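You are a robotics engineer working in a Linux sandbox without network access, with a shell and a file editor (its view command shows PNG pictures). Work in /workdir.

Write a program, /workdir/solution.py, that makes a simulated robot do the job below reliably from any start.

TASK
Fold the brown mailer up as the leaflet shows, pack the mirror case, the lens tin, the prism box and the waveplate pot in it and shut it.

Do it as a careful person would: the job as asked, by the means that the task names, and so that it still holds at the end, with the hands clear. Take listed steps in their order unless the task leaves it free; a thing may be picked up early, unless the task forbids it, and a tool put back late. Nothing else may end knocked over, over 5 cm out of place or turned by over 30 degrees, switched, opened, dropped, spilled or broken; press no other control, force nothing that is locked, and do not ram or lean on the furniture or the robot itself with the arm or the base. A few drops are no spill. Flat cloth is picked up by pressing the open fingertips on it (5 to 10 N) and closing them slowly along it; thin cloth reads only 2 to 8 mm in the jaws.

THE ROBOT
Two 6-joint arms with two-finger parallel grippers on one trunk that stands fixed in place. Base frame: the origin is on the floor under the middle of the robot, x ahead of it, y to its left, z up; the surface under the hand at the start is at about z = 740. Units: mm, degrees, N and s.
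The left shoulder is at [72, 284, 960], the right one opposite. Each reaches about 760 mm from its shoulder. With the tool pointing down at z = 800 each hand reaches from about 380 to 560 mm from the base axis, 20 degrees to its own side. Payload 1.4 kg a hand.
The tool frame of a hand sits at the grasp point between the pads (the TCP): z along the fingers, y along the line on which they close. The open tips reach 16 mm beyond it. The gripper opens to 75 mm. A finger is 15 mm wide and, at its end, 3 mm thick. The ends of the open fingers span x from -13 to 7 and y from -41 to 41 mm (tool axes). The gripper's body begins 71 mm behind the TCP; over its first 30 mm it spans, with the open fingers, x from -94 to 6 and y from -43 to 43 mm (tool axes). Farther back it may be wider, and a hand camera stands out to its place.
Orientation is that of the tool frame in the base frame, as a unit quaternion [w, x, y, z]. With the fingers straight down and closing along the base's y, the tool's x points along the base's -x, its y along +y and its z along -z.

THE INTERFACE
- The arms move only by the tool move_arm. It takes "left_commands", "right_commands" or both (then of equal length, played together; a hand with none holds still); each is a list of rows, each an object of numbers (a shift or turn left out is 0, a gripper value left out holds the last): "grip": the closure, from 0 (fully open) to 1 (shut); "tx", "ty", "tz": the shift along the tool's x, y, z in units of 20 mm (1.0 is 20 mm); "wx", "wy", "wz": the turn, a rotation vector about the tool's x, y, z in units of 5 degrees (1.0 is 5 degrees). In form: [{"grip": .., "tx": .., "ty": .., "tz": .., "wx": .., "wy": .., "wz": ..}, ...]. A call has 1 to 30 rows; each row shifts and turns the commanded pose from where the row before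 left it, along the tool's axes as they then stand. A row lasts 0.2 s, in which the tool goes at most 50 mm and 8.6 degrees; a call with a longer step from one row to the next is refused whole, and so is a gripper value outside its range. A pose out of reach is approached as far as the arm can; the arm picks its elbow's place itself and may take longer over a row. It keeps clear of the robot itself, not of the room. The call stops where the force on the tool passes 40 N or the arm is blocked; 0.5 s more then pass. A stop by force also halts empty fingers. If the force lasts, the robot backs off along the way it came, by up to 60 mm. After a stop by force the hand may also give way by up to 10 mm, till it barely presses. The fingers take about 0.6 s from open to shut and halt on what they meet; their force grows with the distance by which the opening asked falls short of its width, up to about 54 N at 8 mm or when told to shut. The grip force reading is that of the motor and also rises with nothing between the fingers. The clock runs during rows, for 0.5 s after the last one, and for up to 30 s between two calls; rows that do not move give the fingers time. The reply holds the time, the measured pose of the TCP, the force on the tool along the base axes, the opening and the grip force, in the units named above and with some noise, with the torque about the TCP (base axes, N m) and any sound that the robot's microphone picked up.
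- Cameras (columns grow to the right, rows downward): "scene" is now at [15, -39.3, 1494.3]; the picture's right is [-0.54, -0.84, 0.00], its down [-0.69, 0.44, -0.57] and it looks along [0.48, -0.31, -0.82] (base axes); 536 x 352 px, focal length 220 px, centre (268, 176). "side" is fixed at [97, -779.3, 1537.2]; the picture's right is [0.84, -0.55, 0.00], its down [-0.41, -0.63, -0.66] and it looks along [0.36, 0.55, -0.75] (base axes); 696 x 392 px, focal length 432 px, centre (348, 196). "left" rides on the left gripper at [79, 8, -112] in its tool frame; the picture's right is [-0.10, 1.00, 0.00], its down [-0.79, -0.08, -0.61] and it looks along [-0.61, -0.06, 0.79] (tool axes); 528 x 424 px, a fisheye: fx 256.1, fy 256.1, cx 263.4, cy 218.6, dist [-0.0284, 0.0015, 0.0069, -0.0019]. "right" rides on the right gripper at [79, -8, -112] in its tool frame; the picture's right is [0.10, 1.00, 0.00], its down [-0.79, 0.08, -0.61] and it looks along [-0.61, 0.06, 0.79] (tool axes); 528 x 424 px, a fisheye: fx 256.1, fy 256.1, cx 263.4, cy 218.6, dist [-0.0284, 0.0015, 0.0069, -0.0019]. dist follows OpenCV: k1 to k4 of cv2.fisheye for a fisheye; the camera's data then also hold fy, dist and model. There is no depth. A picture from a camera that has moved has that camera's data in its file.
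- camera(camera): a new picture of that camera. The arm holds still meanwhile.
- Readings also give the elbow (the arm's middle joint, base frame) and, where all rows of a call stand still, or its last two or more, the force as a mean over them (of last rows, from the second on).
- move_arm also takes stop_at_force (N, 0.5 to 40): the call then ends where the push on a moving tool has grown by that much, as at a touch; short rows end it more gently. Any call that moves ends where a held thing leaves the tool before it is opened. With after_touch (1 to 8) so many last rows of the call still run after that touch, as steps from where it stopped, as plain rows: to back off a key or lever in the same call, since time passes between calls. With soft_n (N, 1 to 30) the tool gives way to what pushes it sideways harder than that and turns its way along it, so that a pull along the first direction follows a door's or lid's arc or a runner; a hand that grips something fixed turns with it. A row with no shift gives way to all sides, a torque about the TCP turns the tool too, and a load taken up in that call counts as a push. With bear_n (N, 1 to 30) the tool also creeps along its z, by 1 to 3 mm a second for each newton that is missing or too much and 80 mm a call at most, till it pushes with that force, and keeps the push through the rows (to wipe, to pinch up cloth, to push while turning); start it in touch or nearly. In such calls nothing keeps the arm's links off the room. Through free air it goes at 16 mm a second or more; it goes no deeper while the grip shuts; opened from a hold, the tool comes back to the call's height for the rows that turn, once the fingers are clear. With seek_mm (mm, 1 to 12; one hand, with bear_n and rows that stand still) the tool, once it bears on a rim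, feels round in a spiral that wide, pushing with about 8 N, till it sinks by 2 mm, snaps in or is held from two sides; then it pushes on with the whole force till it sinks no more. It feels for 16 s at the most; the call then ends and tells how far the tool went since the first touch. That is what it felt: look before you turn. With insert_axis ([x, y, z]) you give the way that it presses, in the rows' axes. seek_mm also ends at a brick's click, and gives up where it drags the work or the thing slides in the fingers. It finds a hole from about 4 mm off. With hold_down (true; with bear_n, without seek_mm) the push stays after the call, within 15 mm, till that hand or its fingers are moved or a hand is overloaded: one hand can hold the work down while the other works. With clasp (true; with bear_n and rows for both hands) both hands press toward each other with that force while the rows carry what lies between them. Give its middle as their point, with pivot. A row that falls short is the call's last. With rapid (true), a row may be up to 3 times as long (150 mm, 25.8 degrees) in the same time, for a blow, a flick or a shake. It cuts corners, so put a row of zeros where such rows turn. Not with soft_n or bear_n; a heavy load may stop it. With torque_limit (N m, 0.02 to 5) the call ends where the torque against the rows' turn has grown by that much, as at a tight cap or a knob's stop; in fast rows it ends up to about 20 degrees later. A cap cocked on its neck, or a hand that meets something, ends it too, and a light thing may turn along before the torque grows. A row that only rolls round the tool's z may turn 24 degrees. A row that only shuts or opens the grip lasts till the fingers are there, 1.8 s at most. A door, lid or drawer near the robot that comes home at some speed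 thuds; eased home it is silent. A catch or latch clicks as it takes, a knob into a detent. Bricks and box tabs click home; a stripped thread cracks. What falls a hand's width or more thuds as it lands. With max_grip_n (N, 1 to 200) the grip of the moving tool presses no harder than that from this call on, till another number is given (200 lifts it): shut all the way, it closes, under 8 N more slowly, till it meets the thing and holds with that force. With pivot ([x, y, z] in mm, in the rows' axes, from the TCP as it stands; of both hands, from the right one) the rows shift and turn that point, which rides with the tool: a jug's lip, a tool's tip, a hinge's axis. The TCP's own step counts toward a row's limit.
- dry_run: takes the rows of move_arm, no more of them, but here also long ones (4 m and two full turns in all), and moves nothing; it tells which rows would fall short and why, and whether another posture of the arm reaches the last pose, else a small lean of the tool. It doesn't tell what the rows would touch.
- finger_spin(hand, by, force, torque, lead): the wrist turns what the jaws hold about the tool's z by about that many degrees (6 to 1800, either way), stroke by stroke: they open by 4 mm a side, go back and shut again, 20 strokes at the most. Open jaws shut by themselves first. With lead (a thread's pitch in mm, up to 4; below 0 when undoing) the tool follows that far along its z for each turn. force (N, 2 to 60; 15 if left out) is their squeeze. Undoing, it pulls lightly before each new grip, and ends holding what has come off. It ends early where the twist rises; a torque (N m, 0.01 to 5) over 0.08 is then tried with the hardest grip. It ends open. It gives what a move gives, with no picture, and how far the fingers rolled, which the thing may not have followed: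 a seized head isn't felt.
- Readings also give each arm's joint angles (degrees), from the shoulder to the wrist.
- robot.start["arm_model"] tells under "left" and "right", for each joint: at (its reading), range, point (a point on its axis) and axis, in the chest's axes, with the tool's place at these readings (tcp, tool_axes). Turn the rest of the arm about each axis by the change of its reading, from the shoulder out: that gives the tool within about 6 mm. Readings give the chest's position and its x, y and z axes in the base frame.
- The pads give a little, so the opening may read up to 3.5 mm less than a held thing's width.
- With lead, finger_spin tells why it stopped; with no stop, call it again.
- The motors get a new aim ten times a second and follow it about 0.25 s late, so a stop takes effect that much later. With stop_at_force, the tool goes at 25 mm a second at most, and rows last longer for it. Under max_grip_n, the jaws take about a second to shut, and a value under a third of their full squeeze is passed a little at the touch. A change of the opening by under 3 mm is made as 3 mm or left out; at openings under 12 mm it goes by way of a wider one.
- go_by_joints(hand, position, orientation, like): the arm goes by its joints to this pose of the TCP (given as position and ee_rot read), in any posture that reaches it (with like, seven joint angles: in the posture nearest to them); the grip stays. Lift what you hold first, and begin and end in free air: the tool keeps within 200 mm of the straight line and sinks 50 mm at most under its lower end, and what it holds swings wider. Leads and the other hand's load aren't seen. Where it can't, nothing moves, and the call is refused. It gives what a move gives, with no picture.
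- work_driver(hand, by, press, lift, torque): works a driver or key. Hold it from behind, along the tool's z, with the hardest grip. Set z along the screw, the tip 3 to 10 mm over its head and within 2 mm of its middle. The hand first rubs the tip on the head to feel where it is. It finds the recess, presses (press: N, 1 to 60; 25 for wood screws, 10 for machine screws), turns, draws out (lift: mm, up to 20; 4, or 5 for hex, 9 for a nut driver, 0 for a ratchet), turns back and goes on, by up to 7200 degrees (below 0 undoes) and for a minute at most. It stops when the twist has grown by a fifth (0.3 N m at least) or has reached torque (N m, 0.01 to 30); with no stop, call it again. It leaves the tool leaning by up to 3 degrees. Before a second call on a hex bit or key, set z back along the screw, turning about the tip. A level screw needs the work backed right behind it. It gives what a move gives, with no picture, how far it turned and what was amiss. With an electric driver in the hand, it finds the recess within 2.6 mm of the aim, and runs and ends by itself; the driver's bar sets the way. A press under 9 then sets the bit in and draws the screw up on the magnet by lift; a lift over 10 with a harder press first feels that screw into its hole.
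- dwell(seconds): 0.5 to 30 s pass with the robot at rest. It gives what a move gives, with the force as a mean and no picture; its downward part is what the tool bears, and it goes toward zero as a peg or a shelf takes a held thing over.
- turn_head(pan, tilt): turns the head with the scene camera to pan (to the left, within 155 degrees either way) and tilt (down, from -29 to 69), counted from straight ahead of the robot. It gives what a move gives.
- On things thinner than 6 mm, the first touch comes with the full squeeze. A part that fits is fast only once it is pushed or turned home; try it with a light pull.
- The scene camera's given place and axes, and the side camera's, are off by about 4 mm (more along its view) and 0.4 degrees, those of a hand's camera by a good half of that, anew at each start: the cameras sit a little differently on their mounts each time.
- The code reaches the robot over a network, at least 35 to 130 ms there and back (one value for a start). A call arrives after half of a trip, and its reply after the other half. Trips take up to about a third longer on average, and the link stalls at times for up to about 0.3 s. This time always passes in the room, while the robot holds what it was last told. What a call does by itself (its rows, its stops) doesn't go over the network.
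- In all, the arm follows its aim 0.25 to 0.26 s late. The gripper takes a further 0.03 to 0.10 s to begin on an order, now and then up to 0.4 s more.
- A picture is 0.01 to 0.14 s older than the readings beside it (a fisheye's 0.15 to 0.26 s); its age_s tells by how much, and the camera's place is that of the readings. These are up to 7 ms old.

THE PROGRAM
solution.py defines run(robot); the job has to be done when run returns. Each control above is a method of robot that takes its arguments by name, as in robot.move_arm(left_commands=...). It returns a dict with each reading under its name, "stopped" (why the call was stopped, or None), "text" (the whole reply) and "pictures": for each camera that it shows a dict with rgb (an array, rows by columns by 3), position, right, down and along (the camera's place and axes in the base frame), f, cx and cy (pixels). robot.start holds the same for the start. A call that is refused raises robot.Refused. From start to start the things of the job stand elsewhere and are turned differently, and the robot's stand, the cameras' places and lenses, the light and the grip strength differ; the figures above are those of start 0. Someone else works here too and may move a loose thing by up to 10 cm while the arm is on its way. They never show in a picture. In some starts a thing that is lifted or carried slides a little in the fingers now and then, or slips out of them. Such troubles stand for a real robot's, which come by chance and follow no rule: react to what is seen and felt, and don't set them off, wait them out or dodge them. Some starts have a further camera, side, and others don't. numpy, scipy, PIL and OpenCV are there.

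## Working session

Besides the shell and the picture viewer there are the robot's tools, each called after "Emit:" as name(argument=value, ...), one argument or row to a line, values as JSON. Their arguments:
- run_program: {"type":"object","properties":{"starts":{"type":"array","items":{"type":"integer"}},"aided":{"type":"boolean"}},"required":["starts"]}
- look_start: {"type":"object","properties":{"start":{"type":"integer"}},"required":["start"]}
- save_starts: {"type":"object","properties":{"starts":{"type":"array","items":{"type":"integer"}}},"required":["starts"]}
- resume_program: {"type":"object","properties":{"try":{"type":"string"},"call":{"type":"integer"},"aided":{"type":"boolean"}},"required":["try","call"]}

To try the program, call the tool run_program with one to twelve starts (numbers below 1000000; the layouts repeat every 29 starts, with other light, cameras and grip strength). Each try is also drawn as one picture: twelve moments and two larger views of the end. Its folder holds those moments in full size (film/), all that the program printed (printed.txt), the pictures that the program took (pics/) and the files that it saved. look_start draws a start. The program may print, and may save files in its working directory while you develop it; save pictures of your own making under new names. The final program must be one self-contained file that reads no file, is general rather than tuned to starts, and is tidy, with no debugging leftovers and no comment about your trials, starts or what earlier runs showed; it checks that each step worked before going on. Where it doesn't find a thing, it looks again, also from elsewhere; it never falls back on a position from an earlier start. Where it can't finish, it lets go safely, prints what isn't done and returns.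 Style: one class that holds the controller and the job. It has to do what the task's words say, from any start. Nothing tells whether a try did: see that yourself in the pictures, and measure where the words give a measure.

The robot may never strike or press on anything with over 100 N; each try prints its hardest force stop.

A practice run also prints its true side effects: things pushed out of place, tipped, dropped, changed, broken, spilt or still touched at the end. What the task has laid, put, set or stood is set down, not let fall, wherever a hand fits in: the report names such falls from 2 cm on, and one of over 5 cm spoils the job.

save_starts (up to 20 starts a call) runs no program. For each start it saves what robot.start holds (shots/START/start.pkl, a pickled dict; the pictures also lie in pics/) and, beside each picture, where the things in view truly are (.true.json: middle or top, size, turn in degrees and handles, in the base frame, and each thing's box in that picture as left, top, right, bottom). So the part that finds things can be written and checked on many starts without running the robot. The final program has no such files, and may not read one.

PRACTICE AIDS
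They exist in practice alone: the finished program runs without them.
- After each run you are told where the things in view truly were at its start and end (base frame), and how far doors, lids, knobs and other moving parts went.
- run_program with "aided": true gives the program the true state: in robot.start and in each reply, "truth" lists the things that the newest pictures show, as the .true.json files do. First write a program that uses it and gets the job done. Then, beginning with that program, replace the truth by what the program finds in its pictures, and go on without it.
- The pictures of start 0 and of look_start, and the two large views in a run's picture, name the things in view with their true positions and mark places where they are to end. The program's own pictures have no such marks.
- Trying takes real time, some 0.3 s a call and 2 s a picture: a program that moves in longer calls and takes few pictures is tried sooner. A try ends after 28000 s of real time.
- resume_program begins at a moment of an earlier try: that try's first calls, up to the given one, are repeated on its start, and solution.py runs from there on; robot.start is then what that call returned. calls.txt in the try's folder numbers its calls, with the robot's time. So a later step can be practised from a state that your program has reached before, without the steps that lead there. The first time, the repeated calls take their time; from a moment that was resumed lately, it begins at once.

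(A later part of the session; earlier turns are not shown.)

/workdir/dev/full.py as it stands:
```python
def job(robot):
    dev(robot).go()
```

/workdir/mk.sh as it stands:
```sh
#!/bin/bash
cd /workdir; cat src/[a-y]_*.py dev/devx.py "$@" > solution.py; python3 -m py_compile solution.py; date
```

Emit:
resume_program(
  try="064_start2",
  call=494,
  aided=true,
)

```text
start 2: the program ran to its end; ended at 1119 s after 41 calls; force stops 0; side effects: none; picture: runs/069_start2/film.png
truly, at the start (base frame, mm): brown mailer middle [284.0, -136.0, 741.0], turned -103.0 degrees; mirror case middle [463.0, 261.0, 749.0], turned 135.0 degrees; brown mailer inside top [288.0, -137.0, 743.0], turned -103.0 degrees; lens tin middle [436.0, 147.0, 749.0], turned -37.0 degrees; prism box middle [272.0, -500.0, 749.0], turned 2.0 degrees; waveplate pot middle [523.0, -392.0, 749.0], turned -74.0 degrees; brown mailer right back ear middle [347.0, -290.0, 741.0], turned to 0.0 degrees (shut 90.0, open 0.0); brown mailer right outer wall middle [252.0, -272.0, 741.0], turned to 0.0 degrees (shut 90.0, open 0.0); brown mailer right wall top middle [244.0, -306.0, 741.0], turned to 0.0 degrees (shut 90.0, open 0.0); brown mailer back wall middle [380.0, -159.0, 741.0], turned to -0.0 degrees (shut 90.0, open 0.0); brown mailer right inner wall middle [236.0, -340.0, 741.0], turned to 0.0 degrees (shut 90.0, open 0.0); brown mailer right lid wing middle [447.0, -299.0, 741.0], turned to 0.0 degrees (shut 90.0, open 0.0); brown mailer right front ear middle [159.0, -245.0, 741.0], turned to -0.0 degrees (shut 90.0, open 0.0); brown mailer lid middle [473.0, -181.0, 741.0], turned to 0.0 degrees (shut 90.0, open 0.0); brown mailer front wall middle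 [189.0, -113.0, 741.0], turned to 0.0 degrees (shut 90.0, open 0.0); brown mailer left back ear middle [409.0, -27.0, 741.0], turned to 0.0 degrees (shut 90.0, open 0.0)
truly, at the end (base frame, mm): brown mailer middle [387.0, 2.0, 741.0], turned -90.0 degrees; mirror case middle [359.0, -29.0, 752.0], turned 179.0 degrees; brown mailer inside top [391.0, 2.0, 743.0], turned -90.0 degrees; lens tin middle [356.0, 35.0, 752.0], turned -13.0 degrees; prism box middle [411.0, 29.0, 752.0], turned 0.0 degrees; waveplate pot middle [420.0, -22.0, 752.0], turned -61.0 degrees; brown mailer left wall top middle [388.0, 107.0, 805.0], turned to 80.8 degrees (shut 90.0, open 0.0); brown mailer right wall top middle [386.0, -103.0, 804.0], turned to 93.9 degrees (shut 90.0, open 0.0); brown mailer left front ear middle [351.0, 108.0, 772.0], turned to 89.6 degrees (shut 90.0, open 0.0); brown mailer left outer wall middle [388.0, 111.0, 773.0], turned to 89.6 degrees (shut 90.0, open 0.0); brown mailer right outer wall middle [386.0, -106.0, 773.0], turned to 89.6 degrees (shut 90.0, open 0.0)
truly, parts that move: brown mailer right back ear turns from 90 (shut) to 0 (open) degrees: 0 at the start, -25 to 147.4 on the way, 89.6 at the end; brown mailer right outer wall turns from 90 (shut) to 0 (open) degrees: 0 at the start, 0 to 90 on the way, 89.6 at the end; brown mailer right wall top turns from 90 (shut) to 0 (open) degrees: 0 at the start, -1.2 to 98.2 on the way, 93.9 at the end; brown mailer back wall turns from 90 (shut) to 0 (open) degrees: -0 at the start, -0 to 146.5 on the way, 91 at the end; brown mailer right inner wall turns from 90 (shut) to 0 (open) degrees: 0 at the start, -1.2 to 110.8 on the way, 85.4 at the end; brown mailer right lid wing turns from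 90 (shut) to 0 (open) degrees: 0 at the start, -0.1 to 172 on the way, 99.9 at the end; brown mailer right front ear turns from 90 (shut) to 0 (open) degrees: -0 at the start, -17.4 to 153 on the way, 89.6 at the end; brown mailer lid turns from 90 (shut) to 0 (open) degrees: 0 at the start, -36.9 to 91 on the way, 91 at the end
False
DONE 535
```

```bash
cd /workdir; tail -40 runs/069_start2/notes.txt | cut -c1-190
```

```text
start #494 d=1,2,-1
 fit 0.89 w530/530/552/2757 LID~90(47) TK~90(67) #495 d=1,2,-1
 fit 0.92 w11122/5829/4207/19016 LID~47(46) TK~62(64) #497 d=0,-1,0 TK=64
 ! swing right gap -1 wanted -4 lifts (0, 0)
 fit 0.87 LID~47(46) #503 d=1,2,-1
guide [0 8 2] #507 d=0,-1,0 | l [-6 38 182] e[0 -9 -2] F[1 -3 -1] w75.0
guide [0 12 3] #509 d=0,-1,0 | l [-2 -9 180] e[4 -14 -3] F[1 -1 0] w75.0
guide [0 11 7] #511 d=0,-1,0 | l [-1 -49 156] e[5 -11 -7] F[0 2 -1] w75.0
guide [0 11 4] #512 d=0,-1,0 | l [-3 -39 157] e[3 -12 -3] F[0 -2 0] w52.2
guide [0 6 9] #514 d=0,-1,0 LID=49 TK=72 | l [1 -32 136] e[7 -5 -10] F[0 0 0] w52.2
guide [0 8 10] #515 d=0,-1,0 LID=53 TK=86 | l [2 -31 125] e[8 -8 -10] F[-3 0 2] w52.3
guide [0 12 12] #517 d=0,-1,0 LID=58 TK=104 | l [2 -24 112] e[8 -14 -14] F[1 -5 2] w52.5
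guide [0 12 12] #518 d=0,-1,0 LID=67 TK=109 | l [2 -28 96] e[9 -13 -13] F[-1 -3 1] w52.5
guide [0 11 12] #519 d=0,-1,0 LID=76 | l [2 -32 80] e[9 -10 -14] F[-1 -3 1] w52.5
hooking #520 d=0,-1,0 LID=75 TK=100 | l [1 -37 81] e[8 3 -3] F[1 0 4] w55.4
hooking #521 d=0,-1,0 LID=77 | l [-1 -46 83] e[5 5 -2] F[2 -1 1] w75.0
hooking #522 d=0,-1,0 LID=87 TK=92 | l [-1 -48 72] e[6 5 -4] F[1 -1 2] w74.9
 ! swing left gap -8 wanted -13 lifts (0, 0)
pressed #525 d=0,-1,0 LID=91 TK=89 | l [7 -52 63] e[7 -2 -5] F[0 2 8] w0.0
 ! swing left gap -10 wanted -13 lifts (0, 0)
 fit 0.91 w342/342/368/2696 LID~90(91) TK~90(89) #531 d=0,2,-1
 fit 0.94 w3768/3772/6680/14807 LID~90(91) TK~90(89) #533 d=-3,-1,-0
== state 20 shut the lid call 535
```

```bash
cd /workdir; ./mk.sh dev/full.py
```

```text
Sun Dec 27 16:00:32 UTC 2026
```

Emit:
run_program(
  starts=[1,4,6,8,10,21,5,7,9,11],
  aided=true,
)

```text
start 1: the program ran to its end; ended at 1031 s after 500 calls; force stops 0; side effects: none; picture: runs/070_start1/film.png
truly, at the start (base frame, mm): brown mailer middle [347.0, 71.0, 741.0], turned -144.0 degrees; mirror case middle [359.0, 414.0, 749.0], turned -21.0 degrees; brown mailer inside top [349.0, 68.0, 743.0], turned -144.0 degrees; lens tin middle [439.0, 345.0, 749.0], turned -77.0 degrees; prism box middle [283.0, -267.0, 749.0], turned 44.0 degrees; waveplate pot middle [377.0, -278.0, 749.0], turned -108.0 degrees; brown mailer right back ear middle [294.0, -86.0, 741.0], turned to 0.0 degrees (shut 90.0, open 0.0); brown mailer right lid wing middle [363.0, -159.0, 741.0], turned to 0.0 degrees (shut 90.0, open 0.0); brown mailer back wall middle [404.0, -9.0, 741.0], turned to -0.0 degrees (shut 90.0, open 0.0); brown mailer right outer wall middle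 [233.0, -11.0, 741.0], turned to 0.0 degrees (shut 90.0, open 0.0); brown mailer lid middle [460.0, -87.0, 741.0], turned to 0.0 degrees (shut 90.0, open 0.0); brown mailer right wall top middle [205.0, -31.0, 741.0], turned to 0.0 degrees (shut 90.0, open 0.0); brown mailer right inner wall middle [177.0, -51.0, 741.0], turned to 0.0 degrees (shut 90.0, open 0.0); brown mailer left front ear middle [400.0, 228.0, 741.0], turned to -0.0 degrees (shut 90.0, open 0.0); brown mailer tuck flap middle [514.0, -162.0, 741.0], turned to -0.0 degrees (shut 90.0, open 0.0); brown mailer front wall middle [290.0, 150.0, 741.0], turned to 0.0 degrees (shut 90.0, open 0.0)
truly, at the end (base frame, mm): brown mailer middle [388.0, 0.0, 741.0], turned -91.0 degrees; mirror case middle [361.0, -34.0, 752.0], turned -1.0 degrees; brown mailer inside top [392.0, 0.0, 743.0], turned -91.0 degrees; lens tin middle [357.0, 31.0, 752.0], turned -83.0 degrees; prism box middle [423.0, 26.0, 752.0], turned -2.0 degrees; waveplate pot middle [426.0, -26.0, 752.0], turned -113.0 degrees; brown mailer left wall top middle [389.0, 105.0, 805.0], turned to 83.2 degrees (shut 90.0, open 0.0); brown mailer left front ear middle [352.0, 105.0, 772.0], turned to 89.6 degrees (shut 90.0, open 0.0); brown mailer right wall top middle [387.0, -105.0, 805.0], turned to 82.7 degrees (shut 90.0, open 0.0); brown mailer right front ear middle [350.0, -105.0, 772.0], turned to 89.6 degrees (shut 90.0, open 0.0); brown mailer left outer wall middle [389.0, 108.0, 773.0], turned to 89.6 degrees (shut 90.0, open 0.0); brown mailer left inner wall middle [389.0, 101.0, 774.0], turned to 96.1 degrees (shut 90.0, open 0.0); brown mailer right outer wall middle [387.0, -109.0, 773.0], turned to 89.6 degrees (shut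 90.0, open 0.0)
truly, parts that move: brown mailer right back ear turns from 90 (shut) to 0 (open) degrees: 0 at the start, -16.8 to 143.5 on the way, 89.6 at the end; brown mailer right lid wing turns from 90 (shut) to 0 (open) degrees: 0 at the start, 0 to 172 on the way, 95.3 at the end; brown mailer back wall turns from 90 (shut) to 0 (open) degrees: -0 at the start, -0 to 143.5 on the way, 91.2 at the end; brown mailer right outer wall turns from 90 (shut) to 0 (open) degrees: 0 at the start, 0 to 90 on the way, 89.6 at the end; brown mailer lid turns from 90 (shut) to 0 (open) degrees: 0 at the start, -35 to 90.9 on the way, 90.9 at the end; brown mailer right wall top turns from 90 (shut) to 0 (open) degrees: 0 at the start, -1.2 to 98.2 on the way, 82.7 at the end; brown mailer right inner wall turns from 90 (shut) to 0 (open) degrees: 0 at the start, -1.2 to 108.5 on the way, 96.6 at the end; brown mailer left front ear turns from 90 (shut) to 0 (open) degrees: -0 at the start, -23.2 to 151.6 on the way, 89.6 at the end
DONE 500

start 4: the program ran to its end; ended at 1127 s after 556 calls; force stops 1, the hardest at 40 N; side effects: none; picture: runs/070_start4/film.png
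truly, at the start (base frame, mm): brown mailer middle [354.0, -49.0, 741.0], turned -111.0 degrees; mirror case middle [290.0, 457.0, 749.0], turned 21.0 degrees; brown mailer inside top [357.0, -50.0, 743.0], turned -111.0 degrees; lens tin middle [594.0, 343.0, 749.0], turned 16.0 degrees; prism box middle [282.0, -377.0, 749.0], turned -80.0 degrees; waveplate pot middle [400.0, -373.0, 749.0], turned -71.0 degrees; brown mailer right back ear middle [395.0, -209.0, 741.0], turned to 0.0 degrees (shut 90.0, open 0.0); brown mailer right outer wall middle [303.0, -179.0, 741.0], turned to 0.0 degrees (shut 90.0, open 0.0); brown mailer right wall top middle [290.0, -212.0, 741.0], turned to 0.0 degrees (shut 90.0, open 0.0); brown mailer right inner wall middle [278.0, -244.0, 741.0], turned to 0.0 degrees (shut 90.0, open 0.0); brown mailer back wall middle [445.0, -84.0, 741.0], turned to -0.0 degrees (shut 90.0, open 0.0); brown mailer right front ear middle [215.0, -139.0, 741.0], turned to -0.0 degrees (shut 90.0, open 0.0); brown mailer right lid wing middle [493.0, -232.0, 741.0], turned to 0.0 degrees (shut 90.0, open 0.0); brown mailer lid middle [535.0, -119.0, 741.0], turned to 0.0 degrees (shut 90.0, open 0.0); brown mailer front wall middle [263.0, -13.0, 741.0], turned to 0.0 degrees (shut 90.0, open 0.0); brown mailer left back ear middle [493.0, 42.0, 741.0], turned to 0.0 degrees (shut 90.0, open 0.0)
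truly, at the end (base frame, mm): brown mailer middle [442.0, -182.0, 741.0], turned -31.0 degrees; mirror case middle [451.0, -228.0, 752.0], turned -32.0 degrees; brown mailer inside top [444.0, -179.0, 743.0], turned -31.0 degrees; lens tin middle [387.0, -194.0, 752.0], turned 68.0 degrees; prism box middle [429.0, -136.0, 752.0], turned 53.0 degrees; waveplate pot middle [483.0, -162.0, 752.0], turned -1.0 degrees; brown mailer tuck flap middle [405.0, -242.0, 872.0], turned to 43.2 degrees (shut 90.0, open 0.0); brown mailer front wall middle [407.0, -239.0, 773.0], turned to 90.9 degrees (shut 90.0, open 0.0); brown mailer lid middle [447.0, -173.0, 841.0], turned to 55.0 degrees (shut 90.0, open 0.0); brown mailer left lid wing middle [361.0, -137.0, 822.0], turned to 101.4 degrees (shut 90.0, open 0.0); brown mailer right lid wing middle [520.0, -234.0, 822.0], turned to 98.5 degrees (shut 90.0, open 0.0); brown mailer left wall top middle [352.0, -127.0, 805.0], turned to 83.3 degrees (shut 90.0, open 0.0); brown mailer right wall top middle [531.0, -237.0, 805.0], turned to 80.7 degrees (shut 90.0, open 0.0); brown mailer left inner wall middle [355.0, -129.0, 774.0], turned to 96.1 degrees (shut 90.0, open 0.0); brown mailer left outer wall middle [349.0, -126.0, 773.0], turned to 89.6 degrees (shut 90.0, open 0.0); brown mailer right inner wall middle [528.0, -235.0, 775.0], turned to 98.6 degrees (shut 90.0, open 0.0)
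truly, parts that move: brown mailer right back ear turns from 90 (shut) to 0 (open) degrees: 0 at the start, -24 to 145.1 on the way, 89.6 at the end; brown mailer right outer wall turns from 90 (shut) to 0 (open) degrees: 0 at the start, 0 to 90 on the way, 89.6 at the end; brown mailer right wall top turns from 90 (shut) to 0 (open) degrees: 0 at the start, -1.1 to 98.2 on the way, 80.7 at the end; brown mailer right inner wall turns from 90 (shut) to 0 (open) degrees: 0 at the start, -1.1 to 110.8 on the way, 98.6 at the end; brown mailer back wall turns from 90 (shut) to 0 (open) degrees: -0 at the start, -0 to 146.2 on the way, 91.2 at the end; brown mailer right front ear turns from 90 (shut) to 0 (open) degrees: -0 at the start, -17.2 to 150.6 on the way, 89.6 at the end; brown mailer right lid wing turns from 90 (shut) to 0 (open) degrees: 0 at the start, 0 to 172 on the way, 98.5 at the end; brown mailer lid turns from 90 (shut) to 0 (open) degrees: 0 at the start, -36.2 to 87.1 on the way, 55 at the end
Trying to shut the lid: stopped in row 2 (left hand): the force on the tool passed its limit at 40 N (the readings are from after the stop); the commanded pose is now the measured one
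Trying to shut the lid: the left hand cannot reach [ 370. -223.  858.]
Trying to shut the lid: the left hand cannot reach [ 371. -223.  858.]
ABORT #554 RuntimeError('could not shut the lid') go:1848

start 6: the program ran to its end; ended at 1134 s after 561 calls; force stops 1, the hardest at 40 N; side effects: none; picture: runs/070_start6/film.png
truly, at the start (base frame, mm): brown mailer middle [349.0, -241.0, 741.0], turned -28.0 degrees; mirror case middle [298.0, 94.0, 749.0], turned -113.0 degrees; brown mailer inside top [351.0, -238.0, 743.0], turned -28.0 degrees; lens tin middle [409.0, 220.0, 749.0], turned 157.0 degrees; prism box middle [256.0, -434.0, 749.0], turned -64.0 degrees; waveplate pot middle [503.0, -478.0, 749.0], turned -150.0 degrees; brown mailer left back ear middle [276.0, -92.0, 741.0], turned to 0.0 degrees (shut 90.0, open 0.0); brown mailer left lid wing middle [335.0, -12.0, 741.0], turned to 0.0 degrees (shut 90.0, open 0.0); brown mailer left wall top middle [195.0, -159.0, 741.0], turned to -0.0 degrees (shut 90.0, open 0.0); brown mailer left outer wall middle [225.0, -175.0, 741.0], turned to -0.0 degrees (shut 90.0, open 0.0); brown mailer left inner wall middle [164.0, -142.0, 741.0], turned to -0.0 degrees (shut 90.0, open 0.0); brown mailer back wall middle [395.0, -155.0, 741.0], turned to -0.0 degrees (shut 90.0, open 0.0); brown mailer lid middle [441.0, -70.0, 741.0], turned to 0.0 degrees (shut 90.0, open 0.0); brown mailer front wall middle [302.0, -328.0, 741.0], turned to 0.0 degrees (shut 90.0, open 0.0); brown mailer left front ear middle [184.0, -263.0, 741.0], turned to -0.0 degrees (shut 90.0, open 0.0); brown mailer tuck flap middle [485.0, 12.0, 741.0], turned to -0.0 degrees (shut 90.0, open 0.0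)
truly, at the end (base frame, mm): brown mailer middle [381.0, 4.0, 741.0], turned -91.0 degrees; mirror case middle [352.0, -29.0, 752.0], turned -91.0 degrees; prism box middle [411.0, 28.0, 752.0], turned 0.0 degrees; waveplate pot middle [416.0, -24.0, 752.0], turned -127.0 degrees; brown mailer left wall top middle [382.0, 109.0, 805.0], turned to 83.3 degrees (shut 90.0, open 0.0); brown mailer left front ear middle [345.0, 109.0, 772.0], turned to 89.6 degrees (shut 90.0, open 0.0); brown mailer right wall top middle [380.0, -102.0, 805.0], turned to 83.5 degrees (shut 90.0, open 0.0); brown mailer right front ear middle [343.0, -101.0, 772.0], turned to 89.6 degrees (shut 90.0, open 0.0); brown mailer left outer wall middle [382.0, 112.0, 773.0], turned to 89.6 degrees (shut 90.0, open 0.0); brown mailer left inner wall middle [382.0, 105.0, 774.0], turned to 96.0 degrees (shut 90.0, open 0.0); brown mailer right outer wall middle [380.0, -105.0, 773.0], turned to 89.6 degrees (shut 90.0, open 0.0); brown mailer left lid wing middle [382.0, 101.0, 779.0], turned to 89.1 degrees (shut 90.0, open 0.0)
truly, parts that move: brown mailer left back ear turns from 90 (shut) to 0 (open) degrees: 0 at the start, -23.1 to 147.2 on the way, 89.6 at the end; brown mailer left lid wing turns from 90 (shut) to 0 (open) degrees: 0 at the start, -0.5 to 172 on the way, 89.1 at the end; brown mailer left wall top turns from 90 (shut) to 0 (open) degrees: -0 at the start, -1.3 to 98.2 on the way, 83.3 at the end; brown mailer left outer wall turns from 90 (shut) to 0 (open) degrees: -0 at the start, -0 to 90 on the way, 89.6 at the end; brown mailer left inner wall turns from 90 (shut) to 0 (open) degrees: -0 at the start, -1.3 to 109.8 on the way, 96 at the end; brown mailer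 back wall turns from 90 (shut) to 0 (open) degrees: -0 at the start, -0 to 145.9 on the way, 91.1 at the end; brown mailer lid turns from 90 (shut) to 0 (open) degrees: 0 at the start, -33.7 to 90.9 on the way, 90.9 at the end; brown mailer front wall turns from 90 (shut) to 0 (open) degrees: 0 at the start, -0.1 to 146.2 on the way, 89.2 at the end
Trying to lay the blank out: stopped in row 12 (left hand): the force on the tool passed its limit at 40 N (the readings are from after the stop); the commanded pose is now the measured one
Trying to pack the mirror case: the mirror case is not in the fingers
DONE 561

start 8: the program ran to its end; ended at 1306 s after 672 calls; force stops 1, the hardest at 40 N; side effects: none; picture: runs/070_start8/film.png
truly, at the start (base frame, mm): brown mailer middle [291.0, -105.0, 741.0], turned -57.0 degrees; mirror case middle [245.0, 230.0, 749.0], turned -118.0 degrees; brown mailer inside top [294.0, -103.0, 743.0], turned -57.0 degrees; lens tin middle [394.0, 190.0, 749.0], turned 110.0 degrees; prism box middle [192.0, -333.0, 749.0], turned -9.0 degrees; waveplate pot middle [306.0, -447.0, 749.0], turned 104.0 degrees; brown mailer left back ear middle [299.0, 61.0, 741.0], turned to 0.0 degrees (shut 90.0, open 0.0); brown mailer right front ear middle [282.0, -271.0, 741.0], turned to -0.0 degrees (shut 90.0, open 0.0); brown mailer left outer wall middle [215.0, 13.0, 741.0], turned to 0.0 degrees (shut 90.0, open 0.0); brown mailer right outer wall middle [366.0, -223.0, 741.0], turned to 0.0 degrees (shut 90.0, open 0.0); brown mailer left wall top middle [196.0, 42.0, 741.0], turned to 0.0 degrees (shut 90.0, open 0.0); brown mailer right wall top middle [385.0, -252.0, 741.0], turned to 0.0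 degrees (shut 90.0, open 0.0); brown mailer left inner wall middle [177.0, 71.0, 741.0], turned to 0.0 degrees (shut 90.0, open 0.0); brown mailer right inner wall middle [404.0, -281.0, 741.0], turned to 0.0 degrees (shut 90.0, open 0.0); brown mailer left lid wing middle [390.0, 103.0, 741.0], turned to 0.0 degrees (shut 90.0, open 0.0); brown mailer back wall middle [373.0, -52.0, 741.0], turned to -0.0 degrees (shut 90.0, open 0.0)
truly, at the end (base frame, mm): brown mailer middle [236.0, 46.0, 741.0], turned -92.0 degrees; mirror case middle [219.0, 8.0, 752.0], turned 179.0 degrees; brown mailer inside top [240.0, 46.0, 743.0], turned -92.0 degrees; lens tin middle [213.0, 78.0, 752.0], turned 128.0 degrees; prism box middle [270.0, 75.0, 752.0], turned 0.0 degrees; waveplate pot middle [277.0, 18.0, 752.0], turned 107.0 degrees; brown mailer left lid wing middle [250.0, 144.0, 851.0], turned to 88.2 degrees (shut 90.0, open 0.0); brown mailer left wall top middle [239.0, 152.0, 805.0], turned to 80.6 degrees (shut 90.0, open 0.0); brown mailer left outer wall middle [239.0, 155.0, 773.0], turned to 89.6 degrees (shut 90.0, open 0.0); brown mailer left inner wall middle [239.0, 148.0, 775.0], turned to 98.7 degrees (shut 90.0, open 0.0); brown mailer tuck flap middle [209.0, 47.0, 922.0], turned to 49.4 degrees (shut 90.0, open 0.0); brown mailer right lid wing middle [245.0, -48.0, 851.0], turned to 96.0 degrees (shut 90.0, open 0.0); brown mailer lid middle [269.0, 45.0, 861.0], turned to 28.7 degrees (shut 90.0, open 0.0); brown mailer right wall top middle [233.0, -59.0, 805.0], turned to 83.3 degrees (shut 90.0, open 0.0)
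truly, parts that move: brown mailer left back ear turns from 90 (shut) to 0 (open) degrees: 0 at the start, -23.2 to 147.2 on the way, 89.6 at the end; brown mailer right front ear turns from 90 (shut) to 0 (open) degrees: -0 at the start, -19 to 149.5 on the way, 89.6 at the end; brown mailer left outer wall turns from 90 (shut) to 0 (open) degrees: 0 at the start, 0 to 90 on the way, 89.6 at the end; brown mailer right outer wall turns from 90 (shut) to 0 (open) degrees: 0 at the start, 0 to 89.9 on the way, 89.6 at the end; brown mailer left wall top turns from 90 (shut) to 0 (open) degrees: 0 at the start, -1.1 to 98.2 on the way, 80.6 at the end; brown mailer right wall top turns from 90 (shut) to 0 (open) degrees: 0 at the start, 0 to 98 on the way, 83.3 at the end; brown mailer left inner wall turns from 90 (shut) to 0 (open) degrees: 0 at the start, -1.1 to 111.3 on the way, 98.7 at the end; brown mailer right inner wall turns from 90 (shut) to 0 (open) degrees: 0 at the start, 0 to 108.1 on the way, 96 at the end
Trying to pack the waveplate pot: stopped in row 8 (right hand): the held thing left the tool; the commanded pose is now the measured one
Trying to shut the lid: stopped in row 12 (right hand): the force on the tool passed its limit at 40 N (the readings are from after the stop); the commanded pose is now the measured one
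Trying to shut the lid: the mailer cannot be held down
Trying to shut the lid: a pose is out of reach
ABORT #670 RuntimeError('could not shut the lid') go:1848

start 10: the program ran to its end; ended at 1040 s after 523 calls; force stops 0; side effects: none; picture: runs/070_start10/film.png
truly, at the start (base frame, mm): brown mailer middle [525.0, 65.0, 741.0], turned 44.0 degrees; mirror case middle [457.0, 386.0, 749.0], turned 78.0 degrees; brown mailer inside top [522.0, 67.0, 743.0], turned 44.0 degrees; lens tin middle [684.0, 326.0, 749.0], turned -7.0 degrees; prism box middle [390.0, -381.0, 749.0], turned 173.0 degrees; waveplate pot middle [473.0, -243.0, 749.0], turned -31.0 degrees; brown mailer left inner wall middle [374.0, -80.0, 741.0], turned to 0.0 degrees (shut 90.0, open 0.0); brown mailer left wall top middle [399.0, -57.0, 741.0], turned to 0.0 degrees (shut 90.0, open 0.0); brown mailer left outer wall middle [424.0, -32.0, 741.0], turned to 0.0 degrees (shut 90.0, open 0.0); brown mailer left back ear middle [361.0, 41.0, 741.0], turned to 0.0 degrees (shut 90.0, open 0.0); brown mailer left lid wing middle [302.0, 122.0, 741.0], turned to 0.0 degrees (shut 90.0, open 0.0); brown mailer left front ear middle [495.0, -99.0, 741.0], turned to -0.0 degrees (shut 90.0, open 0.0); brown mailer lid middle [391.0, 205.0, 741.0], turned to -0.0 degrees (shut 90.0, open 0.0); brown mailer tuck flap middle [326.0, 272.0, 741.0], turned to -0.0 degrees (shut 90.0, open 0.0); brown mailer back wall middle [457.0, 135.0, 741.0], turned to -0.0 degrees (shut 90.0, open 0.0); brown mailer right lid wing middle [476.0, 290.0, 741.0], turned to 0.0 degrees (shut 90.0, open 0.0)
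truly, at the end (base frame, mm): brown mailer middle [384.0, -1.0, 741.0], turned -90.0 degrees; mirror case middle [355.0, -36.0, 752.0], turned 89.0 degrees; brown mailer inside top [388.0, -1.0, 743.0], turned -90.0 degrees; lens tin middle [355.0, 30.0, 752.0], turned -11.0 degrees; prism box middle [419.0, 27.0, 752.0], turned -179.0 degrees; waveplate pot middle [420.0, -25.0, 752.0], turned -36.0 degrees; brown mailer right wall top middle [384.0, -106.0, 805.0], turned to 83.1 degrees (shut 90.0, open 0.0); brown mailer left wall top middle [384.0, 104.0, 805.0], turned to 83.4 degrees (shut 90.0, open 0.0); brown mailer right front ear middle [347.0, -106.0, 772.0], turned to 89.6 degrees (shut 90.0, open 0.0); brown mailer left front ear middle [347.0, 104.0, 772.0], turned to 89.6 degrees (shut 90.0, open 0.0); brown mailer right outer wall middle [384.0, -109.0, 773.0], turned to 89.6 degrees (shut 90.0, open 0.0); brown mailer left outer wall middle [384.0, 108.0, 773.0], turned to 89.6 degrees (shut 90.0, open 0.0); brown mailer right inner wall middle [384.0, -102.0, 774.0], turned to 96.2 degrees (shut 90.0, open 0.0); brown mailer left inner wall middle [384.0, 100.0, 774.0], turned to 95.9 degrees (shut 90.0, open 0.0)
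truly, parts that move: brown mailer left inner wall turns from 90 (shut) to 0 (open) degrees: 0 at the start, -1.6 to 108.3 on the way, 95.9 at the end; brown mailer left wall top turns from 90 (shut) to 0 (open) degrees: 0 at the start, -1.6 to 98.1 on the way, 83.4 at the end; brown mailer left outer wall turns from 90 (shut) to 0 (open) degrees: 0 at the start, -0.1 to 90.4 on the way, 89.6 at the end; brown mailer left back ear turns from 90 (shut) to 0 (open) degrees: 0 at the start, -23.7 to 148.1 on the way, 89.6 at the end; brown mailer left lid wing turns from 90 (shut) to 0 (open) degrees: 0 at the start, 0 to 172 on the way, 101.9 at the end; brown mailer left front ear turns from 90 (shut) to 0 (open) degrees: -0 at the start, -22.4 to 156.1 on the way, 89.6 at the end; brown mailer lid turns from 90 (shut) to 0 (open) degrees: -0 at the start, -35.8 to 90.9 on the way, 90.9 at the end; brown mailer tuck flap turns from 90 (shut) to 0 (open) degrees: -0 at the start, -0.9 to 114.6 on the way, 88.7 at the end
DONE 523

start 21: the program ran to its end; ended at 1019 s after 499 calls; force stops 0; side effects: none; picture: runs/070_start21/film.png
truly, at the start (base frame, mm): brown mailer middle [408.0, -152.0, 741.0], turned -72.0 degrees; mirror case middle [411.0, 222.0, 749.0], turned 22.0 degrees; brown mailer inside top [412.0, -151.0, 743.0], turned -72.0 degrees; lens tin middle [597.0, 184.0, 749.0], turned 139.0 degrees; prism box middle [395.0, -542.0, 749.0], turned -140.0 degrees; waveplate pot middle [651.0, -539.0, 749.0], turned 104.0 degrees; brown mailer front wall middle [315.0, -181.0, 741.0], turned to 0.0 degrees (shut 90.0, open 0.0); brown mailer left inner wall middle [345.0, 48.0, 741.0], turned to 0.0 degrees (shut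 90.0, open 0.0); brown mailer left front ear middle [275.0, -52.0, 741.0], turned to -0.0 degrees (shut 90.0, open 0.0); brown mailer left wall top middle [356.0, 15.0, 741.0], turned to 0.0 degrees (shut 90.0, open 0.0); brown mailer right front ear middle [357.0, -310.0, 741.0], turned to -0.0 degrees (shut 90.0, open 0.0); brown mailer left outer wall middle [366.0, -18.0, 741.0], turned to 0.0 degrees (shut 90.0, open 0.0); brown mailer right outer wall middle [450.0, -285.0, 741.0], turned to 0.0 degrees (shut 90.0, open 0.0); brown mailer right wall top middle [461.0, -319.0, 741.0], turned to 0.0 degrees (shut 90.0, open 0.0); brown mailer left back ear middle [460.0, 6.0, 741.0], turned to 0.0 degrees (shut 90.0, open 0.0); brown mailer right inner wall middle [471.0, -351.0, 741.0], turned to 0.0 degrees (shut 90.0, open 0.0)
truly, at the end (base frame, mm): brown mailer middle [381.0, 0.0, 741.0], turned -90.0 degrees; mirror case middle [354.0, -32.0, 752.0], turned 1.0 degrees; brown mailer inside top [385.0, 0.0, 743.0], turned -90.0 degrees; lens tin middle [349.0, 33.0, 752.0], turned 151.0 degrees; prism box middle [410.0, 27.0, 752.0], turned -179.0 degrees; waveplate pot middle [417.0, -24.0, 752.0], turned 124.0 degrees; brown mailer left wall top middle [381.0, 106.0, 805.0], turned to 80.8 degrees (shut 90.0, open 0.0); brown mailer right wall top middle [381.0, -105.0, 805.0], turned to 81.4 degrees (shut 90.0, open 0.0); brown mailer left front ear middle [344.0, 106.0, 772.0], turned to 89.6 degrees (shut 90.0, open 0.0); brown mailer right front ear middle [344.0, -105.0, 772.0], turned to 89.6 degrees (shut 90.0, open 0.0); brown mailer left outer wall middle [381.0, 109.0, 773.0], turned to 89.6 degrees (shut 90.0, open 0.0); brown mailer right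 outer wall middle [381.0, -108.0, 773.0], turned to 89.6 degrees (shut 90.0, open 0.0); brown mailer left inner wall middle [381.0, 102.0, 775.0], turned to 98.4 degrees (shut 90.0, open 0.0); brown mailer right inner wall middle [381.0, -101.0, 774.0], turned to 97.8 degrees (shut 90.0, open 0.0)
truly, parts that move: brown mailer front wall turns from 90 (shut) to 0 (open) degrees: 0 at the start, 0 to 146.1 on the way, 89.2 at the end; brown mailer left inner wall turns from 90 (shut) to 0 (open) degrees: 0 at the start, -1.6 to 110.8 on the way, 98.4 at the end; brown mailer left front ear turns from 90 (shut) to 0 (open) degrees: -0 at the start, -26.9 to 151.7 on the way, 89.6 at the end; brown mailer left wall top turns from 90 (shut) to 0 (open) degrees: 0 at the start, -1.6 to 98 on the way, 80.8 at the end; brown mailer right front ear turns from 90 (shut) to 0 (open) degrees: -0 at the start, -26.9 to 151.5 on the way, 89.6 at the end; brown mailer left outer wall turns from 90 (shut) to 0 (open) degrees: 0 at the start, -0.1 to 90 on the way, 89.6 at the end; brown mailer right outer wall turns from 90 (shut) to 0 (open) degrees: 0 at the start, 0 to 90.4 on the way, 89.6 at the end; brown mailer right wall top turns from 90 (shut) to 0 (open) degrees: 0 at the start, 0 to 98 on the way, 81.4 at the end
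DONE 499

start 5: the program ran to its end; ended at 1079 s after 527 calls; force stops 0; side effects: none; picture: runs/070_start5/film.png
truly, at the start (base frame, mm): brown mailer middle [532.0, -169.0, 741.0], turned 129.0 degrees; mirror case middle [449.0, 212.0, 749.0], turned -101.0 degrees; brown mailer inside top [529.0, -171.0, 743.0], turned 129.0 degrees; lens tin middle [414.0, 131.0, 749.0], turned 52.0 degrees; prism box middle [355.0, -576.0, 749.0], turned 11.0 degrees; waveplate pot middle [317.0, -497.0, 749.0], turned -130.0 degrees; brown mailer lid middle [381.0, -290.0, 741.0], turned to 0.0 degrees (shut 90.0, open 0.0); brown mailer tuck flap middle [308.0, -349.0, 741.0], turned to -0.0 degrees (shut 90.0, open 0.0); brown mailer right lid wing middle [304.0, -197.0, 741.0], turned to 0.0 degrees (shut 90.0, open 0.0); brown mailer back wall middle [456.0, -230.0, 741.0], turned to -0.0 degrees (shut 90.0, open 0.0); brown mailer right inner wall middle [402.0, -6.0, 741.0], turned to 0.0 degrees (shut 90.0, open 0.0); brown mailer left lid wing middle [455.0, -386.0, 741.0], turned to 0.0 degrees (shut 90.0, open 0.0); brown mailer right wall top middle [423.0, -32.0, 741.0], turned to 0.0 degrees (shut 90.0, open 0.0); brown mailer right back ear middle [373.0, -124.0, 741.0], turned to 0.0 degrees (shut 90.0, open 0.0); brown mailer right outer wall middle [445.0, -60.0, 741.0], turned to 0.0 degrees (shut 90.0, open 0.0); brown mailer left back ear middle [541.0, -335.0, 741.0], turned to 0.0 degrees (shut 90.0, open 0.0)
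truly, at the end (base frame, mm): brown mailer middle [385.0, -2.0, 741.0], turned -88.0 degrees; mirror case middle [358.0, -39.0, 752.0], turned -88.0 degrees; brown mailer inside top [389.0, -2.0, 743.0], turned -88.0 degrees; lens tin middle [347.0, 30.0, 752.0], turned 90.0 degrees; prism box middle [410.0, 26.0, 752.0], turned 1.0 degrees; waveplate pot middle [420.0, -26.0, 752.0], turned -91.0 degrees; brown mailer left wall top middle [381.0, 103.0, 805.0], turned to 83.0 degrees (shut 90.0, open 0.0); brown mailer right wall top middle [388.0, -107.0, 805.0], turned to 80.7 degrees (shut 90.0, open 0.0); brown mailer right front ear middle [351.0, -108.0, 772.0], turned to 89.6 degrees (shut 90.0, open 0.0); brown mailer left front ear middle [344.0, 102.0, 772.0], turned to 89.6 degrees (shut 90.0, open 0.0); brown mailer left outer wall middle [381.0, 106.0, 773.0], turned to 89.6 degrees (shut 90.0, open 0.0); brown mailer right outer wall middle [388.0, -111.0, 773.0], turned to 89.6 degrees (shut 90.0, open 0.0); brown mailer left inner wall middle [381.0, 99.0, 774.0], turned to 96.3 degrees (shut 90.0, open 0.0); brown mailer right inner wall middle [388.0, -104.0, 775.0], turned to 98.6 degrees (shut 90.0, open 0.0)
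truly, parts that move: brown mailer lid turns from 90 (shut) to 0 (open) degrees: 0 at the start, -35.9 to 90.9 on the way, 90.9 at the end; brown mailer tuck flap turns from 90 (shut) to 0 (open) degrees: -0 at the start, -0.8 to 107.2 on the way, 88.7 at the end; brown mailer right lid wing turns from 90 (shut) to 0 (open) degrees: 0 at the start, -0.8 to 172 on the way, 100.4 at the end; brown mailer back wall turns from 90 (shut) to 0 (open) degrees: -0 at the start, -0 to 145.5 on the way, 91.1 at the end; brown mailer right inner wall turns from 90 (shut) to 0 (open) degrees: 0 at the start, 0 to 109.6 on the way, 98.6 at the end; brown mailer left lid wing turns from 90 (shut) to 0 (open) degrees: 0 at the start, -0.7 to 172 on the way, 102.6 at the end; brown mailer right wall top turns from 90 (shut) to 0 (open) degrees: 0 at the start, -0.1 to 98.2 on the way, 80.7 at the end; brown mailer right back ear turns from 90 (shut) to 0 (open) degrees: 0 at the start, -22 to 147.4 on the way, 89.6 at the end
Trying to pack the lens tin: the lens tin is not in the fingers
DONE 527

start 7: the program ran to its end; ended at 528 s after 248 calls; force stops 1, the hardest at 40 N; side effects: none; picture: runs/070_start7/film.png
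truly, at the start (base frame, mm): brown mailer middle [325.0, -87.0, 741.0], turned -95.0 degrees; mirror case middle [441.0, 304.0, 749.0], turned -98.0 degrees; brown mailer inside top [329.0, -87.0, 743.0], turned -95.0 degrees; lens tin middle [351.0, 282.0, 749.0], turned -175.0 degrees; prism box middle [318.0, -484.0, 749.0], turned 102.0 degrees; waveplate pot middle [517.0, -318.0, 749.0], turned -139.0 degrees; brown mailer left front ear middle [240.0, 55.0, 741.0], turned to -0.0 degrees (shut 90.0, open 0.0); brown mailer left outer wall middle [337.0, 52.0, 741.0], turned to 0.0 degrees (shut 90.0, open 0.0); brown mailer left wall top middle [340.0, 87.0, 741.0], turned to 0.0 degrees (shut 90.0, open 0.0); brown mailer left inner wall middle [342.0, 121.0, 741.0], turned to 0.0 degrees (shut 90.0, open 0.0); brown mailer front wall middle [227.0, -79.0, 741.0], turned to 0.0 degrees (shut 90.0, open 0.0); brown mailer right outer wall middle [313.0, -227.0, 741.0], turned to 0.0 degrees (shut 90.0, open 0.0); brown mailer right front ear middle [217.0, -213.0, 741.0], turned to -0.0 degrees (shut 90.0, open 0.0); brown mailer right wall top middle [310.0, -261.0, 741.0], turned to 0.0 degrees (shut 90.0, open 0.0); brown mailer right inner wall middle [307.0, -295.0, 741.0], turned to 0.0 degrees (shut 90.0, open 0.0); brown mailer left back ear middle [433.0, 39.0, 741.0], turned to 0.0 degrees (shut 90.0, open 0.0)
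truly, at the end (base frame, mm): brown mailer middle [402.0, 7.0, 741.0], turned -169.0 degrees; mirror case middle [453.0, 399.0, 749.0], turned -75.0 degrees; brown mailer inside top [403.0, 3.0, 743.0], turned -169.0 degrees; lens tin middle [372.0, 433.0, 749.0], turned -146.0 degrees; prism box middle [318.0, -484.0, 749.0], turned 102.0 degrees; waveplate pot middle [491.0, -409.0, 749.0], turned -151.0 degrees; brown mailer right lid wing middle [300.0, -98.0, 870.0], turned to 0.1 degrees (shut 90.0, open 0.0); brown mailer tuck flap middle [420.0, -85.0, 961.0], turned to -0.9 degrees (shut 90.0, open 0.0); brown mailer right back ear middle [285.0, -94.0, 771.0], turned to -10.5 degrees (shut 90.0, open 0.0); brown mailer lid middle [418.0, -74.0, 868.0], turned to 1.6 degrees (shut 90.0, open 0.0)
truly, parts that move: brown mailer left front ear turns from 90 (shut) to 0 (open) degrees: -0 at the start, -0.4 to 0.1 on the way, -0.3 at the end; brown mailer left outer wall turns from 90 (shut) to 0 (open) degrees: 0 at the start, 0 to 0.7 on the way, 0 at the end; brown mailer left wall top turns from 90 (shut) to 0 (open) degrees: 0 at the start, -0.1 to 0.2 on the way, -0 at the end; brown mailer left inner wall turns from 90 (shut) to 0 (open) degrees: 0 at the start, 0 to 0.1 on the way, 0 at the end; brown mailer front wall turns from 90 (shut) to 0 (open) degrees: 0 at the start, 0 to 130.5 on the way, 58.8 at the end; brown mailer right outer wall turns from 90 (shut) to 0 (open) degrees: 0 at the start, 0 to 0.9 on the way, 0.1 at the end; brown mailer right front ear turns from 90 (shut) to 0 (open) degrees: -0 at the start, -0 to -0 on the way, -0 at the end; brown mailer right wall top turns from 90 (shut) to 0 (open) degrees: 0 at the start, -1.2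 to 0 on the way, -0 at the end
Trying to stand the front wall up: stopped in row 13 (right hand): the force on the tool passed its limit at 40 N (the readings are from after the stop); the commanded pose is now the measured one
ABORT #246 RuntimeError('could not stand the front wall up') go:1848

start 9: the program ran to its end; ended at 1055 s after 539 calls; force stops 0; side effects: none; picture: runs/070_start9/film.png
truly, at the start (base frame, mm): brown mailer middle [311.0, -14.0, 741.0], turned -81.0 degrees; mirror case middle [489.0, 344.0, 749.0], turned 61.0 degrees; brown mailer inside top [315.0, -13.0, 743.0], turned -81.0 degrees; lens tin middle [349.0, 282.0, 749.0], turned 167.0 degrees; prism box middle [367.0, -501.0, 749.0], turned 165.0 degrees; waveplate pot middle [300.0, -354.0, 749.0], turned 52.0 degrees; brown mailer right wall top middle [339.0, -186.0, 741.0], turned to 0.0 degrees (shut 90.0, open 0.0); brown mailer right outer wall middle [333.0, -152.0, 741.0], turned to 0.0 degrees (shut 90.0, open 0.0); brown mailer right inner wall middle [345.0, -220.0, 741.0], turned to 0.0 degrees (shut 90.0, open 0.0); brown mailer right back ear middle [428.0, -131.0, 741.0], turned to 0.0 degrees (shut 90.0, open 0.0); brown mailer right front ear middle [237.0, -162.0, 741.0], turned to -0.0 degrees (shut 90.0, open 0.0); brown mailer back wall middle [408.0, 2.0, 741.0], turned to -0.0 degrees (shut 90.0, open 0.0); brown mailer right lid wing middle [524.0, -101.0, 741.0], turned to 0.0 degrees (shut 90.0, open 0.0); brown mailer left outer wall middle [289.0, 124.0, 741.0], turned to 0.0 degrees (shut 90.0, open 0.0); brown mailer left front ear middle [194.0, 104.0, 741.0], turned to -0.0 degrees (shut 90.0, open 0.0); brown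 mailer left wall top middle [283.0, 159.0, 741.0], turned to 0.0 degrees (shut 90.0, open 0.0)
truly, at the end (base frame, mm): brown mailer middle [381.0, -1.0, 741.0], turned -91.0 degrees; mirror case middle [352.0, -35.0, 752.0], turned 88.0 degrees; brown mailer inside top [385.0, -1.0, 743.0], turned -91.0 degrees; lens tin middle [353.0, 30.0, 752.0], turned 170.0 degrees; brown mailer right wall top middle [380.0, -106.0, 805.0], turned to 81.4 degrees (shut 90.0, open 0.0); brown mailer left wall top middle [383.0, 105.0, 805.0], turned to 82.7 degrees (shut 90.0, open 0.0); brown mailer right front ear middle [343.0, -105.0, 772.0], turned to 89.6 degrees (shut 90.0, open 0.0); brown mailer left front ear middle [346.0, 105.0, 772.0], turned to 89.6 degrees (shut 90.0, open 0.0); brown mailer right outer wall middle [380.0, -109.0, 773.0], turned to 89.6 degrees (shut 90.0, open 0.0); brown mailer left outer wall middle [383.0, 108.0, 773.0], turned to 89.6 degrees (shut 90.0, open 0.0); brown mailer right inner wall middle [380.0, -102.0, 774.0], turned to 97.9 degrees (shut 90.0, open 0.0); brown mailer left inner wall middle [382.0, 101.0, 774.0], turned to 96.5 degrees (shut 90.0, open 0.0)
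truly, parts that move: brown mailer right wall top turns from 90 (shut) to 0 (open) degrees: 0 at the start, -0.2 to 98 on the way, 81.4 at the end; brown mailer right outer wall turns from 90 (shut) to 0 (open) degrees: 0 at the start, 0 to 89.9 on the way, 89.6 at the end; brown mailer right inner wall turns from 90 (shut) to 0 (open) degrees: 0 at the start, 0 to 108.9 on the way, 97.9 at the end; brown mailer right back ear turns from 90 (shut) to 0 (open) degrees: 0 at the start, -24.6 to 144.7 on the way, 89.6 at the end; brown mailer right front ear turns from 90 (shut) to 0 (open) degrees: -0 at the start, -20.8 to 154.6 on the way, 89.6 at the end; brown mailer back wall turns from 90 (shut) to 0 (open) degrees: -0 at the start, -0 to 146.4 on the way, 91.1 at the end; brown mailer right lid wing turns from 90 (shut) to 0 (open) degrees: 0 at the start, 0 to 172 on the way, 95.8 at the end; brown mailer left outer wall turns from 90 (shut) to 0 (open) degrees: 0 at the start, 0 to 90.4 on the way, 89.6 at the end
Trying to pack the waveplate pot: the fingers do not get down beside the waveplate pot
DONE 539

start 11: the program ran to its end; ended at 1087 s after 543 calls; force stops 0; side effects: none; picture: runs/070_start11/film.png
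truly, at the start (base frame, mm): brown mailer middle [533.0, -39.0, 741.0], turned 110.0 degrees; mirror case middle [454.0, 286.0, 749.0], turned -77.0 degrees; brown mailer inside top [530.0, -41.0, 743.0], turned 110.0 degrees; lens tin middle [548.0, 246.0, 749.0], turned 105.0 degrees; prism box middle [360.0, -413.0, 749.0], turned 36.0 degrees; waveplate pot middle [549.0, -420.0, 749.0], turned -77.0 degrees; brown mailer left lid wing middle [392.0, -221.0, 741.0], turned to 0.0 degrees (shut 90.0, open 0.0); brown mailer lid middle [351.0, -107.0, 741.0], turned to 0.0 degrees (shut 90.0, open 0.0); brown mailer left back ear middle [490.0, -199.0, 741.0], turned to 0.0 degrees (shut 90.0, open 0.0); brown mailer tuck flap middle [264.0, -139.0, 741.0], turned to -0.0 degrees (shut 90.0, open 0.0); brown mailer back wall middle [441.0, -73.0, 741.0], turned to -0.0 degrees (shut 90.0, open 0.0); brown mailer right back ear middle [396.0, 53.0, 741.0], turned to 0.0 degrees (shut 90.0, open 0.0); brown mailer right lid wing middle [308.0, 6.0, 741.0], turned to 0.0 degrees (shut 90.0, open 0.0); brown mailer right inner wall middle [460.0, 157.0, 741.0], turned to 0.0 degrees (shut 90.0, open 0.0); brown mailer right wall top middle [472.0, 125.0, 741.0], turned to 0.0 degrees (shut 90.0, open 0.0); brown mailer right outer wall middle [485.0, 92.0, 741.0], turned to 0.0 degrees (shut 90.0, open 0.0)
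truly, at the end (base frame, mm): brown mailer middle [383.0, 3.0, 741.0], turned -88.0 degrees; mirror case middle [356.0, -30.0, 752.0], turned -88.0 degrees; brown mailer inside top [387.0, 3.0, 743.0], turned -88.0 degrees; lens tin middle [352.0, 35.0, 752.0], turned 112.0 degrees; prism box middle [416.0, 30.0, 752.0], turned 2.0 degrees; waveplate pot middle [419.0, -21.0, 752.0], turned -60.0 degrees; brown mailer left wall top middle [379.0, 108.0, 805.0], turned to 81.5 degrees (shut 90.0, open 0.0); brown mailer left front ear middle [342.0, 107.0, 772.0], turned to 89.6 degrees (shut 90.0, open 0.0); brown mailer right wall top middle [386.0, -102.0, 805.0], turned to 80.8 degrees (shut 90.0, open 0.0); brown mailer left outer wall middle [379.0, 112.0, 773.0], turned to 89.6 degrees (shut 90.0, open 0.0); brown mailer left inner wall middle [379.0, 104.0, 774.0], turned to 97.8 degrees (shut 90.0, open 0.0); brown mailer right outer wall middle [386.0, -105.0, 773.0], turned to 89.6 degrees (shut 90.0, open 0.0); brown mailer left lid wing middle [379.0, 95.0, 779.0], turned to 101.4 degrees (shut 90.0, open 0.0)
truly, parts that move: brown mailer left lid wing turns from 90 (shut) to 0 (open) degrees: 0 at the start, -0.3 to 172 on the way, 101.4 at the end; brown mailer lid turns from 90 (shut) to 0 (open) degrees: 0 at the start, -36.6 to 90.9 on the way, 90.9 at the end; brown mailer left back ear turns from 90 (shut) to 0 (open) degrees: 0 at the start, -24.4 to 145.7 on the way, 89.6 at the end; brown mailer tuck flap turns from 90 (shut) to 0 (open) degrees: -0 at the start, -1.1 to 111.6 on the way, 88.7 at the end; brown mailer back wall turns from 90 (shut) to 0 (open) degrees: -0 at the start, -0 to 146.3 on the way, 91.2 at the end; brown mailer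 right back ear turns from 90 (shut) to 0 (open) degrees: 0 at the start, -24.4 to 147.9 on the way, 89.6 at the end; brown mailer right lid wing turns from 90 (shut) to 0 (open) degrees: 0 at the start, -1.1 to 172 on the way, 99.3 at the end; brown mailer right inner wall turns from 90 (shut) to 0 (open) degrees: 0 at the start, -1.6 to 109.3 on the way, 98.5 at the end
Trying to clear the table: the mirror case is not in the fingers
DONE 543
```

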